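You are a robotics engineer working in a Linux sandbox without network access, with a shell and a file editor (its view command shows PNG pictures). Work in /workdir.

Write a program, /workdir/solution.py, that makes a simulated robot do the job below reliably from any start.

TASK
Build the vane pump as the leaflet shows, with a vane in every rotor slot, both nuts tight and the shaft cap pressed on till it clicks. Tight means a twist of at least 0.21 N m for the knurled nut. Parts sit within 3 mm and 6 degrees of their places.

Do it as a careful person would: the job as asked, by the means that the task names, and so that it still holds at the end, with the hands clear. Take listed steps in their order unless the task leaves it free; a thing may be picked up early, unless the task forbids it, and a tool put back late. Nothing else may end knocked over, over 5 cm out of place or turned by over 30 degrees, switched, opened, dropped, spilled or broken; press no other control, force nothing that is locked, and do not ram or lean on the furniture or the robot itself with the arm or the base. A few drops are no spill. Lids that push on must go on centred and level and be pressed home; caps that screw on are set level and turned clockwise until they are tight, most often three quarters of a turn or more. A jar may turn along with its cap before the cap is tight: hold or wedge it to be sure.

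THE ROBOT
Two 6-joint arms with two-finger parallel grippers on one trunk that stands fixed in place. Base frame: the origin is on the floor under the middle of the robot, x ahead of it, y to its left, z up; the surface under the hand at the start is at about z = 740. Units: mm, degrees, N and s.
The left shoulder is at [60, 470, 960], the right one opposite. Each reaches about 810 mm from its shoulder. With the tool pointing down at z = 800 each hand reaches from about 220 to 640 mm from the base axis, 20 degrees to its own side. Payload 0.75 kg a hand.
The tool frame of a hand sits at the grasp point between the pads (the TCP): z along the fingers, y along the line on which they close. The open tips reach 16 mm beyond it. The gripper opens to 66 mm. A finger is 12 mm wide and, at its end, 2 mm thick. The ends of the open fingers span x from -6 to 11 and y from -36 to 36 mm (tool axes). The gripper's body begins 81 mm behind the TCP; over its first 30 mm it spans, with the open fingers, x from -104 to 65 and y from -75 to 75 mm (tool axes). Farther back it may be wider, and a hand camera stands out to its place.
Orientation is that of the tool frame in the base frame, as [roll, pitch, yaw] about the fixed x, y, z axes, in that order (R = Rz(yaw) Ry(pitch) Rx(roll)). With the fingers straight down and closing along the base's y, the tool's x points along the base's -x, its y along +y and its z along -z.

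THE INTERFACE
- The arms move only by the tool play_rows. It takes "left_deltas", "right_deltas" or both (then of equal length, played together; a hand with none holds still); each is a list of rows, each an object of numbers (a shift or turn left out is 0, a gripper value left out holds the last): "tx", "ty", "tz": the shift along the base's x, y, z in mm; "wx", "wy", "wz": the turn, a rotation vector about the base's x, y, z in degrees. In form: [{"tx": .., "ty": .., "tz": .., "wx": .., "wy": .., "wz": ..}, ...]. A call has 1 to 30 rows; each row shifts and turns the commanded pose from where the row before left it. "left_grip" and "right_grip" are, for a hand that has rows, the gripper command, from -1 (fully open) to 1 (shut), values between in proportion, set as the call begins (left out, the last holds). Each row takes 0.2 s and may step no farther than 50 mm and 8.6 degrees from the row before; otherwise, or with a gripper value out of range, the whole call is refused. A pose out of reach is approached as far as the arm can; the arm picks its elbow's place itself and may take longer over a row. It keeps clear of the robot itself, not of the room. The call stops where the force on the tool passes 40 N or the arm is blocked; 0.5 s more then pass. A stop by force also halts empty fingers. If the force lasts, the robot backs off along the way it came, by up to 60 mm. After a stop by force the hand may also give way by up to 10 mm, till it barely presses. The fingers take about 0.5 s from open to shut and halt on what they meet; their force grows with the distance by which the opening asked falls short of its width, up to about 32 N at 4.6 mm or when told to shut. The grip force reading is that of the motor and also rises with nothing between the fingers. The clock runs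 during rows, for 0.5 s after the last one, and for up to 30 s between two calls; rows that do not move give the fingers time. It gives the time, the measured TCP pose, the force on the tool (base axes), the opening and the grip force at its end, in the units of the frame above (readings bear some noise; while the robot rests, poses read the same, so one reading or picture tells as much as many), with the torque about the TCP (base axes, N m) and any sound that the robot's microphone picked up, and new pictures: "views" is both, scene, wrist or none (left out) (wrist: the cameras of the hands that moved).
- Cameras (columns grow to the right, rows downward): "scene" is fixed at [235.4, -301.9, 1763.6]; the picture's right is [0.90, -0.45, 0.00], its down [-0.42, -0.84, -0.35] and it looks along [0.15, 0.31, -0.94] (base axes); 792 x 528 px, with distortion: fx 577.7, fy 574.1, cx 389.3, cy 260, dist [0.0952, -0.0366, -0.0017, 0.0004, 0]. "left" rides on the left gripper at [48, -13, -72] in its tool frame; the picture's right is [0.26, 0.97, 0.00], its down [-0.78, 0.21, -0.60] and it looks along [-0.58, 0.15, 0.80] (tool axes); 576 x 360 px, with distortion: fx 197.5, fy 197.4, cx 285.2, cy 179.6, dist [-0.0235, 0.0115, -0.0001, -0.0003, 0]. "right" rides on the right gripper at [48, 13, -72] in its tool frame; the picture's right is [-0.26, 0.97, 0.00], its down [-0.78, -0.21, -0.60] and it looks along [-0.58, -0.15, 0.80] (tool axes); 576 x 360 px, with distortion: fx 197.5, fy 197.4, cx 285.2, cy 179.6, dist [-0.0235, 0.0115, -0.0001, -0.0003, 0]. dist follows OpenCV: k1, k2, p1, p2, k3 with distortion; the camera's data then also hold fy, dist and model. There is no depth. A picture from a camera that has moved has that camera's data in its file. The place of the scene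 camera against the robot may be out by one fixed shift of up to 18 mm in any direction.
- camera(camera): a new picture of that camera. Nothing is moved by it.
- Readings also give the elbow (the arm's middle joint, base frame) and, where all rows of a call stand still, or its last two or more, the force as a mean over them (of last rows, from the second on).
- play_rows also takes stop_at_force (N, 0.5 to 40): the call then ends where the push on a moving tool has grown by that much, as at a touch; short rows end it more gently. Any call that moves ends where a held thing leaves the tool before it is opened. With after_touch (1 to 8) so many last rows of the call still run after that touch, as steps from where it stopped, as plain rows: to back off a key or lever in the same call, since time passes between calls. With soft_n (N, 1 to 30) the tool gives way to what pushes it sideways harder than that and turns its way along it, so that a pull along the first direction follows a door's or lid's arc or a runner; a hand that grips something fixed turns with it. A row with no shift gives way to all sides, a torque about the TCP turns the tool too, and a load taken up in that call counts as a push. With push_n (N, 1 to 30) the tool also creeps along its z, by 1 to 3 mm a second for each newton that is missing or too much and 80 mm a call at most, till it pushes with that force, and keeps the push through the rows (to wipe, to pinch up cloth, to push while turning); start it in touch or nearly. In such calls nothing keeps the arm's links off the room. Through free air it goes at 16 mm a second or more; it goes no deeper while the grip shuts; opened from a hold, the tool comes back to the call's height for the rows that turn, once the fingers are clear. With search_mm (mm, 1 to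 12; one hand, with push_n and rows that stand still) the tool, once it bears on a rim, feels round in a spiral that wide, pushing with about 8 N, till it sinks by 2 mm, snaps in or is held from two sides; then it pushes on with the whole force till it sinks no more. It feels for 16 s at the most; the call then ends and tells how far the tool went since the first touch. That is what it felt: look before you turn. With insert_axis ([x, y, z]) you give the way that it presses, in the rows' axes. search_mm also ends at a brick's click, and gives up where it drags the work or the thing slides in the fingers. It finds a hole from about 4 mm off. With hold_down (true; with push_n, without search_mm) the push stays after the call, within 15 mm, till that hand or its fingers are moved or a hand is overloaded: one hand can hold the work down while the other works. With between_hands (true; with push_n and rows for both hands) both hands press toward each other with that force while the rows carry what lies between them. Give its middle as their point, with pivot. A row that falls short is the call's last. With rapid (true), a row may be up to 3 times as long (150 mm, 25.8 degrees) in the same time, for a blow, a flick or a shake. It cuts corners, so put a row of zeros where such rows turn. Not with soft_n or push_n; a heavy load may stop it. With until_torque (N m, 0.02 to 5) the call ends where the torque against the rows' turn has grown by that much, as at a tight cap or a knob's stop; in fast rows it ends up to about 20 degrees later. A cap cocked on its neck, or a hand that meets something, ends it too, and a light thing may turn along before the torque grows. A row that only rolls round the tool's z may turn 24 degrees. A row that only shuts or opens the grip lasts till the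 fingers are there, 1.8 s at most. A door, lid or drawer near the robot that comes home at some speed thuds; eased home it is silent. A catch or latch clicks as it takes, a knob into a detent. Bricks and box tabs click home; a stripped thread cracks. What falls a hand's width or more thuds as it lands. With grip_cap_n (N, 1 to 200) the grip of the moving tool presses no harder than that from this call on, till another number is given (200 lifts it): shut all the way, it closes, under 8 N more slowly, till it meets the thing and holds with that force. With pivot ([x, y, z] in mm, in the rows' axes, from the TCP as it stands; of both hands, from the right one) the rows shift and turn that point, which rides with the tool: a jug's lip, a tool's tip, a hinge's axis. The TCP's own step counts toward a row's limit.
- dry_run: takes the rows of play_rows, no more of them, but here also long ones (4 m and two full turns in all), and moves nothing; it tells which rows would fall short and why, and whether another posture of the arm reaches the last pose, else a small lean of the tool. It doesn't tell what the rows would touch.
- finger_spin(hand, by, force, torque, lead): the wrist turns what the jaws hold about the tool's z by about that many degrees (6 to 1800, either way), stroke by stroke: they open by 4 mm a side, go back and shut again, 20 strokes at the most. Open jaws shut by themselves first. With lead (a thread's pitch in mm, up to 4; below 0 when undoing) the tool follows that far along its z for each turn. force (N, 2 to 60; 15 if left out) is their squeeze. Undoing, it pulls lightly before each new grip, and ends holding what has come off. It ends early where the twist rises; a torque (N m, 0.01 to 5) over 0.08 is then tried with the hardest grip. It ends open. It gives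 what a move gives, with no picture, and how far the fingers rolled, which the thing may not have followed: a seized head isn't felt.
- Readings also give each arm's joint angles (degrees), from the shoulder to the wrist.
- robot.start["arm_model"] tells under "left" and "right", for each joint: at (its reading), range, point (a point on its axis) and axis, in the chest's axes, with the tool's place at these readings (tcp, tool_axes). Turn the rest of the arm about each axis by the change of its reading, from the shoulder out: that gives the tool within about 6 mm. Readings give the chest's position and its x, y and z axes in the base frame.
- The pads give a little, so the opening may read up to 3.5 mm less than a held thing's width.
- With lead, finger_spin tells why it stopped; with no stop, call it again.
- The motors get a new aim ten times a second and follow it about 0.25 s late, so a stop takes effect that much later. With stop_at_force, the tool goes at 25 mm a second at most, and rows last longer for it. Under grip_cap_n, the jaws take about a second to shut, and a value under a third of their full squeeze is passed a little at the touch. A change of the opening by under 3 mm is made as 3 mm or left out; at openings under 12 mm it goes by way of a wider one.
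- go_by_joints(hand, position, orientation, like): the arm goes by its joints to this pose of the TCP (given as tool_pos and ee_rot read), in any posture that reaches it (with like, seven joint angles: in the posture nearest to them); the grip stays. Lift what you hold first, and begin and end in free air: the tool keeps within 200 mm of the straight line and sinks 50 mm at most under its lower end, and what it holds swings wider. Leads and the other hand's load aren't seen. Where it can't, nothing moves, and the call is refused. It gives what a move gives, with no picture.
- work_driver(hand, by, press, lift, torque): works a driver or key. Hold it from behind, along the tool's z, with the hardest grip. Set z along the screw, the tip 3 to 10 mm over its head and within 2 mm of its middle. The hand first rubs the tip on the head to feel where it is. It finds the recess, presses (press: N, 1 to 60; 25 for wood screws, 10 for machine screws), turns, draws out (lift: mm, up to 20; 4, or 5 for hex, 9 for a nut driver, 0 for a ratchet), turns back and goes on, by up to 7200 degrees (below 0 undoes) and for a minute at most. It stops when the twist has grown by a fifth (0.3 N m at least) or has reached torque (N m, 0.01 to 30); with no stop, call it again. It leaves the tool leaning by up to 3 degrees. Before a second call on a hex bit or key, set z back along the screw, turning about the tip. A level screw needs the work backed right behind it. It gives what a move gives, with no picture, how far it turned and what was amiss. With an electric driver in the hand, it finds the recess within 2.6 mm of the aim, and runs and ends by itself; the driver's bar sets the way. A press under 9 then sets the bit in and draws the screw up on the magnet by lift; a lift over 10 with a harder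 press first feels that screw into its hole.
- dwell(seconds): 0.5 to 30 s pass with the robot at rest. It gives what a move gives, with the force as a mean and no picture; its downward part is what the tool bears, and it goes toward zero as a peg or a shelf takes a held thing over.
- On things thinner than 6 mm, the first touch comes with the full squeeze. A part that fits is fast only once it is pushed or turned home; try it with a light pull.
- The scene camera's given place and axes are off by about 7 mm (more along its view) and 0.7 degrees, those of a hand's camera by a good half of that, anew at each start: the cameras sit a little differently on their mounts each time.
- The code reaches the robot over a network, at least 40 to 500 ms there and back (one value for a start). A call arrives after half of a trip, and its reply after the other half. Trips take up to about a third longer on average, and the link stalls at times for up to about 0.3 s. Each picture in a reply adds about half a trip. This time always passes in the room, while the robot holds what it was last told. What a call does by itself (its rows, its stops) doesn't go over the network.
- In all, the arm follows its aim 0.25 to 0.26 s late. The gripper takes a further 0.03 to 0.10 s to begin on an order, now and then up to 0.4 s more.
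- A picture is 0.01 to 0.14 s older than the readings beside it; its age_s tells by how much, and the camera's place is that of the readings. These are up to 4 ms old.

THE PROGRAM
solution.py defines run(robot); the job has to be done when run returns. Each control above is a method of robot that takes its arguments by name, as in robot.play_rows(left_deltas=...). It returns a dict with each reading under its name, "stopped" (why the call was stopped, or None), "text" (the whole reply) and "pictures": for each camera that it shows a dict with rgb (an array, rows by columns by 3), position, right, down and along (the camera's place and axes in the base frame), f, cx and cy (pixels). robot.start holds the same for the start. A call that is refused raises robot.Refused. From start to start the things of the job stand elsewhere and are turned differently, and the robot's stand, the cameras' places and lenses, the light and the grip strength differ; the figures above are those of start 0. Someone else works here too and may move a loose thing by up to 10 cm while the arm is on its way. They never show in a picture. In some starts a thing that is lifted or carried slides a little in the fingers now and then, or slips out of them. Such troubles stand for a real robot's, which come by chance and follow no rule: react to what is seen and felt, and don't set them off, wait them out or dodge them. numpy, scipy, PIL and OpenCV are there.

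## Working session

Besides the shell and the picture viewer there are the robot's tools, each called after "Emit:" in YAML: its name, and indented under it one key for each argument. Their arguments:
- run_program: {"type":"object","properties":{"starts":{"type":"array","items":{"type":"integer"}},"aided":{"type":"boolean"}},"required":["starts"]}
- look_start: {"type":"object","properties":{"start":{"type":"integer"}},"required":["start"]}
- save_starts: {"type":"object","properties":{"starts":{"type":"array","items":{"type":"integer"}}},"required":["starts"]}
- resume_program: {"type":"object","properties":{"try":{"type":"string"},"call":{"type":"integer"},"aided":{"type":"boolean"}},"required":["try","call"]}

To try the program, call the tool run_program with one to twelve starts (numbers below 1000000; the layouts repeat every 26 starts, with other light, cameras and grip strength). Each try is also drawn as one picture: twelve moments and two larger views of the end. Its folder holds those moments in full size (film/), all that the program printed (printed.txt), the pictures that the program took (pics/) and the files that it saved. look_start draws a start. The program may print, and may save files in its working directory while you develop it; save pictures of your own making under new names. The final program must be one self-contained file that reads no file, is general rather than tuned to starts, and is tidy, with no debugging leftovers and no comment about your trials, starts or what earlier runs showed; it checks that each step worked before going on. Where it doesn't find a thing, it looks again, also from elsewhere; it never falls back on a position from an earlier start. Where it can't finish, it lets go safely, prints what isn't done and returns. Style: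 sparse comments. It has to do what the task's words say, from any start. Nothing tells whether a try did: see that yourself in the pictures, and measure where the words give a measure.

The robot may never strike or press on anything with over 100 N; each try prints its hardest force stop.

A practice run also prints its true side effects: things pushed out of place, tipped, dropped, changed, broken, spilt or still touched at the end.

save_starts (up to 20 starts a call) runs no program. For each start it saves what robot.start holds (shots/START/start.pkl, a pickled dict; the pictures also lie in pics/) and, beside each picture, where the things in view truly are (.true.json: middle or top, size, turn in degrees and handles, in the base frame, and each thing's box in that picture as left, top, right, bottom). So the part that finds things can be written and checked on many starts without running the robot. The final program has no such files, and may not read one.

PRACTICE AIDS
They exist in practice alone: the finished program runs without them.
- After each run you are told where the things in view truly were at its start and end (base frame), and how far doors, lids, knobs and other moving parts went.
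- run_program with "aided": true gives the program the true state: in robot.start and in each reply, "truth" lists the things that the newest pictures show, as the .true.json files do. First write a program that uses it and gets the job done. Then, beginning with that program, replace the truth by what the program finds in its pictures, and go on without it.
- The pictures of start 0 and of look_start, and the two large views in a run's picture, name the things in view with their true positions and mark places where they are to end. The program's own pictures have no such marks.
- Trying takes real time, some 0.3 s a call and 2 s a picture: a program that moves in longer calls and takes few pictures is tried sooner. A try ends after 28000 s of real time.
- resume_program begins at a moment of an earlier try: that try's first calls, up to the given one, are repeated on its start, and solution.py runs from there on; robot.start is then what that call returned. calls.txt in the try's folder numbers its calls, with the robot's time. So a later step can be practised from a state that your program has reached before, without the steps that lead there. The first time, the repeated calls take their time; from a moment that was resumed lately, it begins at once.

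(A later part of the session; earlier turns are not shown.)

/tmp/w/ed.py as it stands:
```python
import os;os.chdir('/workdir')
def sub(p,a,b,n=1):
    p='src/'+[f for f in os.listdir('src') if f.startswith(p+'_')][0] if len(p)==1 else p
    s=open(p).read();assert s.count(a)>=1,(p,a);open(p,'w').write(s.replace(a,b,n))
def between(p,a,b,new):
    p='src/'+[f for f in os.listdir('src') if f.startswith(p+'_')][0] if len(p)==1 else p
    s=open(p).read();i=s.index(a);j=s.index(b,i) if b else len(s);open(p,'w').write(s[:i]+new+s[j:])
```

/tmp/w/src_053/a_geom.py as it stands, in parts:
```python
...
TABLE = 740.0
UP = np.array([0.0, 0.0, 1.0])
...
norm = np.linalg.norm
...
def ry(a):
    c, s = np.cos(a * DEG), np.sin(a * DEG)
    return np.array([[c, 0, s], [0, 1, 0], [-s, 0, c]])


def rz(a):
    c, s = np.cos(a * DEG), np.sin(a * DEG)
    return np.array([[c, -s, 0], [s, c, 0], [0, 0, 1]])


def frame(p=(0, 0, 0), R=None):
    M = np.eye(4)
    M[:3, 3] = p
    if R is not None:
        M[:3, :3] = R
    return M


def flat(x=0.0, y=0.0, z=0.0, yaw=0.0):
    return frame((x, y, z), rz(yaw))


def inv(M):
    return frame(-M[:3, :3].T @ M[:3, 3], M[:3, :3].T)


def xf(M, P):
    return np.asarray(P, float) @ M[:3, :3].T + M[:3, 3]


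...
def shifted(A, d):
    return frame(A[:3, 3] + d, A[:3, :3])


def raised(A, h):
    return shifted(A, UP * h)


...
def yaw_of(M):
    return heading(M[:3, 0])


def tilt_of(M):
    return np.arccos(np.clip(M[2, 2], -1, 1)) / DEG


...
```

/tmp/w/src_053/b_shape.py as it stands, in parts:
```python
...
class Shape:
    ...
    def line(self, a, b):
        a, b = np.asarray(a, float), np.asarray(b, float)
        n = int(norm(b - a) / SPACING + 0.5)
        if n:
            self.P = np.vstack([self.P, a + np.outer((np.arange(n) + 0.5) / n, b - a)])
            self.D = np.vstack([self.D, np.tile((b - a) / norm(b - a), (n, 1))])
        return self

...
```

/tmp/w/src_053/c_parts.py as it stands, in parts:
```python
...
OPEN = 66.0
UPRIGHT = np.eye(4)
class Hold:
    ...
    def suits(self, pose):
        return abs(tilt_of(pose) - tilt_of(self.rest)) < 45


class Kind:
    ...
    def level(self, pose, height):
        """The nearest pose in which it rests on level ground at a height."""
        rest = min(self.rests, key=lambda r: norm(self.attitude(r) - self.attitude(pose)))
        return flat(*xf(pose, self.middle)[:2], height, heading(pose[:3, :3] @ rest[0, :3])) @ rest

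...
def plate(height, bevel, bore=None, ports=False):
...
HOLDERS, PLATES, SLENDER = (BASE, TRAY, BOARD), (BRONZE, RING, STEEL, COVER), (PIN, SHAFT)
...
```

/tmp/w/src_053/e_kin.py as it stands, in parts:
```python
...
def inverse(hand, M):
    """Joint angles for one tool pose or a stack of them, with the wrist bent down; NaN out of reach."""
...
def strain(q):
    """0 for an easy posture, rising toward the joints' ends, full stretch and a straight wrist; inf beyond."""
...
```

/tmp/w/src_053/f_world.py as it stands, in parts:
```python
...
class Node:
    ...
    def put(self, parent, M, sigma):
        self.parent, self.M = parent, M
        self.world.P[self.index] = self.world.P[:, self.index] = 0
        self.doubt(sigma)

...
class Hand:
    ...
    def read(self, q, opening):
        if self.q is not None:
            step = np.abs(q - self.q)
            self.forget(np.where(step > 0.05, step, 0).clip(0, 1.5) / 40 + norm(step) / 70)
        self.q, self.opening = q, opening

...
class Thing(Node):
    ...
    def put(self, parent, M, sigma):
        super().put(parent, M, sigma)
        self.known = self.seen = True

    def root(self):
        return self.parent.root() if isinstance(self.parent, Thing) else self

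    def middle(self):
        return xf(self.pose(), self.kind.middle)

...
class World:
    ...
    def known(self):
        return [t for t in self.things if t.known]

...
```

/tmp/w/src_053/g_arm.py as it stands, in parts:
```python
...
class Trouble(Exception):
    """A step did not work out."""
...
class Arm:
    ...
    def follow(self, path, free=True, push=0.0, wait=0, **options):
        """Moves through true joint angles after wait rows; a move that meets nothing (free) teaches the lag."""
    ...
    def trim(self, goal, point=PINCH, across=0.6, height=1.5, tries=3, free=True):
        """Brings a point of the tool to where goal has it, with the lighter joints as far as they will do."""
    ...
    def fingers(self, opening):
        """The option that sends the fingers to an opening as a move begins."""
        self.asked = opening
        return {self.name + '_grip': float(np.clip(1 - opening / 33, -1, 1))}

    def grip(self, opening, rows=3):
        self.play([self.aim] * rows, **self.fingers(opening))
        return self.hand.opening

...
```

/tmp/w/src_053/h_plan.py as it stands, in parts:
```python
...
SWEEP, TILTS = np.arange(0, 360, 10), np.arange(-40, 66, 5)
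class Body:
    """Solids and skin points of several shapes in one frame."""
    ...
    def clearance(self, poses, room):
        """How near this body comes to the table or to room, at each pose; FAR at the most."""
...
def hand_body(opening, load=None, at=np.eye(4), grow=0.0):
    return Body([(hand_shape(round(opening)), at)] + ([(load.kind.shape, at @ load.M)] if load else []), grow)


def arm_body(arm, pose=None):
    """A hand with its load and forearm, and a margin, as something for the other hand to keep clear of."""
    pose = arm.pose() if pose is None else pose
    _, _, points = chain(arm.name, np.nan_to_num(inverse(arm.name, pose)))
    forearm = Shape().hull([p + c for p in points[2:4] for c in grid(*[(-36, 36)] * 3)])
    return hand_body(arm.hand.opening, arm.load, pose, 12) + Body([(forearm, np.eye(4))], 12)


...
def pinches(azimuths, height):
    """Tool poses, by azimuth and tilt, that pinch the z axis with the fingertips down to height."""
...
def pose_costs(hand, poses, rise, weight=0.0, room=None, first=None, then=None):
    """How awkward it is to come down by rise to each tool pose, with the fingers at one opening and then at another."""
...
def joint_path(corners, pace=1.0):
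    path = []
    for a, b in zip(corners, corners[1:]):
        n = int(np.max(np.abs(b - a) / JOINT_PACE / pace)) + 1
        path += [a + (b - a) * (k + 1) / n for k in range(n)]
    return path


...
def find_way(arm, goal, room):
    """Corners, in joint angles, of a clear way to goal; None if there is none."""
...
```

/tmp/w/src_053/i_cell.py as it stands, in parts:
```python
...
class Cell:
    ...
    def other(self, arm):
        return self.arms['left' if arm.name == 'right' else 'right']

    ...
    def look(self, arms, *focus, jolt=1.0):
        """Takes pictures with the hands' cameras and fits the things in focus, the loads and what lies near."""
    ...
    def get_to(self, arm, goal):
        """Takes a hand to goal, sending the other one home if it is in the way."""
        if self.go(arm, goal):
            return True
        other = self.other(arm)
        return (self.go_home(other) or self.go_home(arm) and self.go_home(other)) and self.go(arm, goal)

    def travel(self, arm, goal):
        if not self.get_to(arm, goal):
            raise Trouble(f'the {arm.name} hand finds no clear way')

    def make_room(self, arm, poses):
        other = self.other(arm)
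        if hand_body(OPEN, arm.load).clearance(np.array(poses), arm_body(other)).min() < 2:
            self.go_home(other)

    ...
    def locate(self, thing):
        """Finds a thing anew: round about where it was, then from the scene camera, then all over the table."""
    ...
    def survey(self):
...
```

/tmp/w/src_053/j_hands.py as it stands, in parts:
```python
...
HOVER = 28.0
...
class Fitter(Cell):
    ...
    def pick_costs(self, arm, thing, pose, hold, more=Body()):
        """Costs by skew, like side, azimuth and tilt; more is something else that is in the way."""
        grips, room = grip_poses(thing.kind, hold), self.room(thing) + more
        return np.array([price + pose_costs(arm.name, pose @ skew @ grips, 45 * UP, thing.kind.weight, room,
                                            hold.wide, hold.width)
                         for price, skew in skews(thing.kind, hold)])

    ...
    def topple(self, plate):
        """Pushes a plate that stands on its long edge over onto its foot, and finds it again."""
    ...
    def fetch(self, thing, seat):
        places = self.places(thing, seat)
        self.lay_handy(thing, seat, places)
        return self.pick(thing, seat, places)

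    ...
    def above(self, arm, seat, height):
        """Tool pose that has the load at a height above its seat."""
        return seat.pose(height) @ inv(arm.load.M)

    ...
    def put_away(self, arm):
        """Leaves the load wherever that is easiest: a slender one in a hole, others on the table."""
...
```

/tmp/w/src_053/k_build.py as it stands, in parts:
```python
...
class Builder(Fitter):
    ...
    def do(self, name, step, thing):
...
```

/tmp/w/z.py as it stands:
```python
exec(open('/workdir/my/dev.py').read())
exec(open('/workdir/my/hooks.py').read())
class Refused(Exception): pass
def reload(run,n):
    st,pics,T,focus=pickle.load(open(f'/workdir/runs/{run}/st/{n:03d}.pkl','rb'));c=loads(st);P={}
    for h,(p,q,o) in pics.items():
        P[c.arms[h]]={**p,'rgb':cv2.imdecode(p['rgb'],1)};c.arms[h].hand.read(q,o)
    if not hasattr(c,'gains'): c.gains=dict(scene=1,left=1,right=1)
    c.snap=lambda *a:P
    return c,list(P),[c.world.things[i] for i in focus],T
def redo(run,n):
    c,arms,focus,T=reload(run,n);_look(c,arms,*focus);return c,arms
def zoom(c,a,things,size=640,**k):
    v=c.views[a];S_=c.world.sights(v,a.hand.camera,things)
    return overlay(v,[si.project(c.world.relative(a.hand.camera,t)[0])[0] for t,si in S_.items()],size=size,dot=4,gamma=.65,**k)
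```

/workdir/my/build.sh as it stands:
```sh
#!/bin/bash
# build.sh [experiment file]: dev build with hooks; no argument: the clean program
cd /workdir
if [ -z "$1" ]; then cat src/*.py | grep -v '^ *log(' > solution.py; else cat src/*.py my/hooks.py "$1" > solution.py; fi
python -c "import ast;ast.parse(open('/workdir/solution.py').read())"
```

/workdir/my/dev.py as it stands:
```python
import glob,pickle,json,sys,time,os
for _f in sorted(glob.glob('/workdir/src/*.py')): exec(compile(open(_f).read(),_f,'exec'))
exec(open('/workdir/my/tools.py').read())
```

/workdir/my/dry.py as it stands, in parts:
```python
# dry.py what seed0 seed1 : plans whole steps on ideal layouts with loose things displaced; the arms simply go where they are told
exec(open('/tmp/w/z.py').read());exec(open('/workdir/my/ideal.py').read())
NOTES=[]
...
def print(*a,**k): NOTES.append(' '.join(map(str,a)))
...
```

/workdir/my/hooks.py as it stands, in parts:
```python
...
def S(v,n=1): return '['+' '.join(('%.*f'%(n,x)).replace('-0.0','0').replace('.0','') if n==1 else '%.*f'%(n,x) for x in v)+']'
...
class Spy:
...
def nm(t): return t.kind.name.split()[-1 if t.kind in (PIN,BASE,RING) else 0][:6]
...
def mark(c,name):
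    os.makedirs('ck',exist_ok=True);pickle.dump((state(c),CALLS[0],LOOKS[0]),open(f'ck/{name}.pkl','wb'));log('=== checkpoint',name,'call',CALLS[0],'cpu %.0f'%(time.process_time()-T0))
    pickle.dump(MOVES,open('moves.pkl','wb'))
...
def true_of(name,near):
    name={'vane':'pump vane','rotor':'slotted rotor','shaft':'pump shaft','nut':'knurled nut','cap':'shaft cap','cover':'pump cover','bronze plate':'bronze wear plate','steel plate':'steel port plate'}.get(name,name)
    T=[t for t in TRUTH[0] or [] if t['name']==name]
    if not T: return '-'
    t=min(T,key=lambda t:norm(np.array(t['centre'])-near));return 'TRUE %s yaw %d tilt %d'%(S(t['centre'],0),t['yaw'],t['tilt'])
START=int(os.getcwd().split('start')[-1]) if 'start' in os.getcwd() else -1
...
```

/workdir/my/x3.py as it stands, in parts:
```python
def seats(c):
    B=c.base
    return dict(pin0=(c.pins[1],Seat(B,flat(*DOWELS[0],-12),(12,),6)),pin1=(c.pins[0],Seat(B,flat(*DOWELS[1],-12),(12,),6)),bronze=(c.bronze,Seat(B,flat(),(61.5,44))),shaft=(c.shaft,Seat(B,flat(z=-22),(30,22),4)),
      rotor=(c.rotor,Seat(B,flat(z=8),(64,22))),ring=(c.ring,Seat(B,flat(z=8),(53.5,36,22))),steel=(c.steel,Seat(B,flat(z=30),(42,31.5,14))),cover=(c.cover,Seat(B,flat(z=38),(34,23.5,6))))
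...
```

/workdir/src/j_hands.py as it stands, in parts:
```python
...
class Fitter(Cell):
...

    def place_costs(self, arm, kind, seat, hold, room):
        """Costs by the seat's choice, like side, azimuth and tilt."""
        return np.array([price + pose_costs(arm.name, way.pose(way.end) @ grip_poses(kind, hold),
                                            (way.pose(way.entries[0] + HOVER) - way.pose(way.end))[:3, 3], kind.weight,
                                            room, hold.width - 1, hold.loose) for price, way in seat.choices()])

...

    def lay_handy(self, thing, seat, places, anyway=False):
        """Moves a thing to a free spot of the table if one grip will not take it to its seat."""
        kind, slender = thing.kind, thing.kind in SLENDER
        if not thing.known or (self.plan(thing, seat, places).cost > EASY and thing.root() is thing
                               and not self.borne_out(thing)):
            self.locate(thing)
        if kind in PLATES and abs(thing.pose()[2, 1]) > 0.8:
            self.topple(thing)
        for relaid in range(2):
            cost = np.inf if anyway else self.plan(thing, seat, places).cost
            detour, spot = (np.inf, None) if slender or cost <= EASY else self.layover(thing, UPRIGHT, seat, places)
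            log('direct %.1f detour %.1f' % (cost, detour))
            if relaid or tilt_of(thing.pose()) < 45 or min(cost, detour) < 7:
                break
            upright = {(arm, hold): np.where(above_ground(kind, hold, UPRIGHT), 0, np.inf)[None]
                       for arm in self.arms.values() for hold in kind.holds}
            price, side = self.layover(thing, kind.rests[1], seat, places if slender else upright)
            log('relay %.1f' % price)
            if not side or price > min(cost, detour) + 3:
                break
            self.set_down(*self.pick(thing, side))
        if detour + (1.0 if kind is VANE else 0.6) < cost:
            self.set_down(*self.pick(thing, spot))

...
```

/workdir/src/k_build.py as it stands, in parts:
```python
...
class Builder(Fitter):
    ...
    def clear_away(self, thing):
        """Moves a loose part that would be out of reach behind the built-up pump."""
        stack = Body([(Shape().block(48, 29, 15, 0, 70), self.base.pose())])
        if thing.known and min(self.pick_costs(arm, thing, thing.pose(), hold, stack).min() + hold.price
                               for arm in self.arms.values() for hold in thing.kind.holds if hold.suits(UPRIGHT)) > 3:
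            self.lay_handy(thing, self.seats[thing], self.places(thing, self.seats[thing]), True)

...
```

```bash
cd /workdir; export OMP_NUM_THREADS=1; cat > /tmp/w/e3.py <<'E'
exec(open('/tmp/w/ed.py').read())
sub('j','''    def place_costs(self, arm, kind''','''    def least_pick(self, thing, pose, more=Body()):
        return min(self.pick_costs(arm, thing, pose, hold, more).min() + hold.price + self.shunned[thing, arm, hold]
                   for arm in self.arms.values() for hold in thing.kind.holds if hold.suits(pose))

    def place_costs(self, arm, kind''')
sub('k','''        if thing.known and min(self.pick_costs(arm, thing, thing.pose(), hold, stack).min() + hold.price
                               for arm in self.arms.values() for hold in thing.kind.holds if hold.suits(UPRIGHT)) > 3:
''','''        if thing.known and self.least_pick(thing, thing.pose(), stack) > 3:
''')
sub('j','''    def lay_handy(self, thing''','''    def slides(self, plate):
        """Poses on the table that a plate can be slid to in a straight line, with their costs, the cheapest first."""
        pose, room, slides = plate.pose(), self.room(plate), []
        body = Body([(plate.kind.shape, raised(pose, 3))])
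        for azimuth in range(0, 360, 20):
            shifts = np.outer(range(0, 161, 10), rz(azimuth)[:, 0])
            gaps = body.clearance(np.array([frame(shift) for shift in shifts]), room)
            for shift in shifts[np.minimum.accumulate(gaps > min(gaps[0], 3) - 2)][4::3]:
                end = plate.kind.level(shifted(pose, shift), TABLE)
                slides.append((self.least_pick(plate, end) + norm(shift) / 200, end))
        return sorted(slides, key=lambda s: s[0])

    def drag(self, plate, cost):
        """Slides a plate, by the shut fingertips in its bore, to where taking it costs less; and finds it again."""
        def bore(pose):
            return frame(xf(pose, UP * plate.kind.height * (pose[2, 2] > 0)))

        hooks, room, best = pinches(SWEEP, -4).reshape(-1, 4, 4), self.room(plate), (cost + 3, None, None, None)
        for (price, end), arm in itertools.product(self.slides(plate)[:12], self.arms.values()):
            way = np.linspace(bore(plate.pose()), bore(end), 3)[:, None] @ hooks
            total = price + pose_costs(arm.name, way, 30 * UP, 0, room, 0, 0).max(0)
            best = min(best, (total.min(), arm, hooks[total.argmin()], end), key=lambda b: b[0])
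        _, arm, hook, end = best
        log('drag %.1f -> %.1f' % (cost, best[0]), S(plate.middle(), 0), arm and (arm.name, S(end[:3, 3], 0), tilt_of(hook)))
        if not arm:
            return
        self.make_room(arm, [bore(plate.pose()) @ hook, bore(end) @ hook])
        self.travel(arm, raised(bore(plate.pose()) @ hook, 30))
        self.look([arm], plate)
        arm.line(raised(bore(plate.pose()) @ hook, 12), 6, wait=3, **arm.fingers(0))
        self.look([arm], plate)
        arm.trim(raised(bore(plate.pose()) @ hook, 9), across=1.2, height=2)
        for pose in plate.pose(), end:
            arm.line(bore(pose) @ hook, 4, free=False, push=5)
        arm.line(raised(arm.pose(), 40), 6, free=False)
        arm.grip(OPEN)
        plate.put(None, end, np.zeros(6))
        plate.fell = True
        self.locate(plate)

    def lay_handy(self, thing''')
sub('j','''            self.topple(thing)
        for relaid''','''            self.topple(thing)
        if kind in PLATES and abs(thing.pose()[2, 2]) > 0.6 and thing.root() is thing:
            if (cost := self.least_pick(thing, thing.pose())) > (4 if thing.fell else 7):
                self.drag(thing, cost)
        for relaid''')
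E
python /tmp/w/e3.py; cat > my/x15.py <<'E'
rng=np.random.default_rng(START+1000)
_recover=Fitter.recover
def recover(c,t):
    _recover(c,t);log('PRINT FOUND',t.known,S(t.middle(),0),'t%d'%tilt_of(t.pose()),true_of(t.kind.name,t.middle()))
Fitter.recover=recover
def toss(c,arm,seat):
    t=arm.load;goal=c.above(arm,seat,seat.entries[0]+HOVER);b=c.base.middle()
    if rng.random()<.6:
        for _ in range(60):
            p=np.r_[b[:2]+(rng.uniform(55,110),rng.uniform(-20,120)),rng.uniform(830,870)]
            pose=flat(*p,yaw_of(seat.pose())+rng.uniform(-40,40))@inv(t.M)
            if strain(inverse(arm.name,pose))<2 and hand_body(OPEN,t).clearance(pose[None],c.room())[0]>8 and c.get_to(arm,pose): break
    else:
        c.make_room(arm,[goal])
        corners=find_way(arm,goal,c.room()+arm_body(c.other(arm)))
        if corners is not None:
            path=joint_path(corners);arm.follow(path[:max(1,int(rng.uniform(.3,.95)*len(path)))])
    log('PRINT TOSS',t.kind.name,S(t.middle(),0));arm.grip(arm.hold.width+14,3);arm.grip(0,4);raise Trouble('tossed')
def run(robot):
    c=Builder(Spy(robot));done=set()
    def step(t):
        arm,seat=c.fetch(t,c.seats[t])
        if t not in done: done.add(t);toss(c,arm,seat)
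        log('PRINT GOT',t.kind.name,'held t%d'%tilt_of(t.pose()),true_of(t.kind.name,t.middle()));c.put_away(arm)
    try:
        c.survey();mark(c,'survey')
        for k in range(3):
            t=[c.bronze,c.ring,c.steel,c.cover][(k+START)%4]
            try: c.do(t.kind.name,step,t)
            except Exception:
                log('PRINT FAILED',t.kind.name);log(traceback.format_exc())
                if any(a.load for a in c.arms.values()): break
            mark(c,'t%d'%k)
    except Exception: log(traceback.format_exc())
    mark(c,'end')
E
my/build.sh my/x15.py; cat > /tmp/w/d1.py <<'E'
exec(open('/tmp/w/z.py').read())
log=lambda *a:print(*a)
c=reload('046_start227',8)[0]
print([(nm(t),S(t.middle(),0)) for t in c.world.known() if not t.parent])
b=c.base.middle()
c.ring.put(None,flat(b[0]+86,b[1]+114,TABLE,151),np.zeros(6))
P=frame((b[0]+90,b[1]+59,760),rz(-63)@ry(17))@frame(-4*UP)
c.bronze.put(None,P,np.zeros(6));c.bronze.fell=True
t=time.time();print(c.least_pick(c.bronze,P),time.time()-t)
s=c.slides(c.bronze);print([('%.1f'%a,S(e[:3,3],0)) for a,e in s],time.time()-t)
c.make_room=lambda *a:1/0
try: c.drag(c.bronze,np.inf)
except ZeroDivisionError: print(time.time()-t)
E
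python /tmp/w/d1.py
```

```text
[('body', '[484 -57 802]'), ('tray', '[583 -264 753]'), ('board', '[531 249 749]'), ('leafle', '[825 21 869]'), ('ring', '[573 43 745]'), ('cover', '[645 339 756]'), ('cap', '[467 -172 748]'), ('nut', '[360 -339 751]')]
2.7730128495982713 0.050258636474609375
[('4.0', '[605 27 740]'), ('5.7', '[612 15 740]'), ('inf', '[614 2 740]'), ('inf', '[644 2 740]'), ('inf', '[674 2 740]'), ('inf', '[640 26 740]'), ('inf', '[668 36 740]'), ('inf', '[628 47 740]'), ('inf', '[651 66 740]'), ('inf', '[674 85 740]'), ('inf', '[594 36 740]'), ('inf', '[554 -33 740]'), ('inf', '[567 -38 740]'), ('inf', '[562 -67 740]'), ('inf', '[557 -97 740]'), ('inf', '[581 -38 740]'), ('inf', '[587 -67 740]'), ('inf', '[592 -97 740]'), ('inf', '[594 -33 740]'), ('inf', '[609 -59 740]'), ('inf', '[624 -85 740]'), ('inf', '[639 -111 740]'), ('inf', '[654 -137 740]'), ('inf', '[605 -24 740]'), ('inf', '[628 -43 740]'), ('inf', '[651 -63 740]'), ('inf', '[674 -82 740]'), ('inf', '[612 -12 740]'), ('inf', '[640 -22 740]'), ('inf', '[668 -33 740]')] 0.5281424522399902
drag inf -> inf [574 2 760] None
```

```bash
cd /workdir; ls; ls src my; wc -l src/*; diff -r src /tmp/w/src_053 | head -150
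```

```text
log.txt
my
pics
runs
shots
solution.py
src
start0
my:
__pycache__
a.png
arm0.py
basepos.py
bases.pkl
baseviews.pkl
baseviews2.pkl
bench.py
bench.sh
bshow.py
bsum.py
build.sh
crop.py
dev.py
dry.py
fing.pkl
fing.py
hooks.py
ideal.py
kin.py
lg.sh
m0.png
m12.png
m18.png
m24.png
m6.png
mo.py
mont.py
pp.py
sum.sh
t.py
tab.py
tools.py
trayviews.pkl
vanes.py
vis0.py
x1.py
x10.py
x11.py
x12.py
x13.py
x14.py
x15.py
x2.py
x3.py
x4.py
x5.py
x6.py
x7.py
x8.py
x9.py
x_cal.py
x_noise.py
zm.py
zz.py

src:
a_geom.py
b_shape.py
c_parts.py
d_view.py
e_kin.py
f_world.py
g_arm.py
h_plan.py
i_cell.py
j_hands.py
k_build.py
   119 src/a_geom.py
   126 src/b_shape.py
   234 src/c_parts.py
   212 src/d_view.py
    79 src/e_kin.py
   388 src/f_world.py
   220 src/g_arm.py
   203 src/h_plan.py
   373 src/i_cell.py
   608 src/j_hands.py
   280 src/k_build.py
  2842 total
diff -r src/j_hands.py /tmp/w/src_053/j_hands.py
68,71d67
<     def least_pick(self, thing, pose, more=Body()):
<         return min(self.pick_costs(arm, thing, pose, hold, more).min() + hold.price + self.shunned[thing, arm, hold]
<                    for arm in self.arms.values() for hold in thing.kind.holds if hold.suits(pose))
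< 
245,284d240
<     def slides(self, plate):
<         """Poses on the table that a plate can be slid to in a straight line, with their costs, the cheapest first."""
<         pose, room, slides = plate.pose(), self.room(plate), []
<         body = Body([(plate.kind.shape, raised(pose, 3))])
<         for azimuth in range(0, 360, 20):
<             shifts = np.outer(range(0, 161, 10), rz(azimuth)[:, 0])
<             gaps = body.clearance(np.array([frame(shift) for shift in shifts]), room)
<             for shift in shifts[np.minimum.accumulate(gaps > min(gaps[0], 3) - 2)][4::3]:
<                 end = plate.kind.level(shifted(pose, shift), TABLE)
<                 slides.append((self.least_pick(plate, end) + norm(shift) / 200, end))
<         return sorted(slides, key=lambda s: s[0])
< 
<     def drag(self, plate, cost):
<         """Slides a plate, by the shut fingertips in its bore, to where taking it costs less; and finds it again."""
<         def bore(pose):
<             return frame(xf(pose, UP * plate.kind.height * (pose[2, 2] > 0)))
< 
<         hooks, room, best = pinches(SWEEP, -4).reshape(-1, 4, 4), self.room(plate), (cost + 3, None, None, None)
<         for (price, end), arm in itertools.product(self.slides(plate)[:12], self.arms.values()):
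<             way = np.linspace(bore(plate.pose()), bore(end), 3)[:, None] @ hooks
<             total = price + pose_costs(arm.name, way, 30 * UP, 0, room, 0, 0).max(0)
<             best = min(best, (total.min(), arm, hooks[total.argmin()], end), key=lambda b: b[0])
<         _, arm, hook, end = best
<         log('drag %.1f -> %.1f' % (cost, best[0]), S(plate.middle(), 0), arm and (arm.name, S(end[:3, 3], 0), tilt_of(hook)))
<         if not arm:
<             return
<         self.make_room(arm, [bore(plate.pose()) @ hook, bore(end) @ hook])
<         self.travel(arm, raised(bore(plate.pose()) @ hook, 30))
<         self.look([arm], plate)
<         arm.line(raised(bore(plate.pose()) @ hook, 12), 6, wait=3, **arm.fingers(0))
<         self.look([arm], plate)
<         arm.trim(raised(bore(plate.pose()) @ hook, 9), across=1.2, height=2)
<         for pose in plate.pose(), end:
<             arm.line(bore(pose) @ hook, 4, free=False, push=5)
<         arm.line(raised(arm.pose(), 40), 6, free=False)
<         arm.grip(OPEN)
<         plate.put(None, end, np.zeros(6))
<         plate.fell = True
<         self.locate(plate)
< 
293,295d248
<         if kind in PLATES and abs(thing.pose()[2, 2]) > 0.6 and thing.root() is thing:
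<             if (cost := self.least_pick(thing, thing.pose())) > (4 if thing.fell else 7):
<                 self.drag(thing, cost)
diff -r src/k_build.py /tmp/w/src_053/k_build.py
28c28,29
<         if thing.known and self.least_pick(thing, thing.pose(), stack) > 3:
---
>         if thing.known and min(self.pick_costs(arm, thing, thing.pose(), hold, stack).min() + hold.price
>                                for arm in self.arms.values() for hold in thing.kind.holds if hold.suits(UPRIGHT)) > 3:
```

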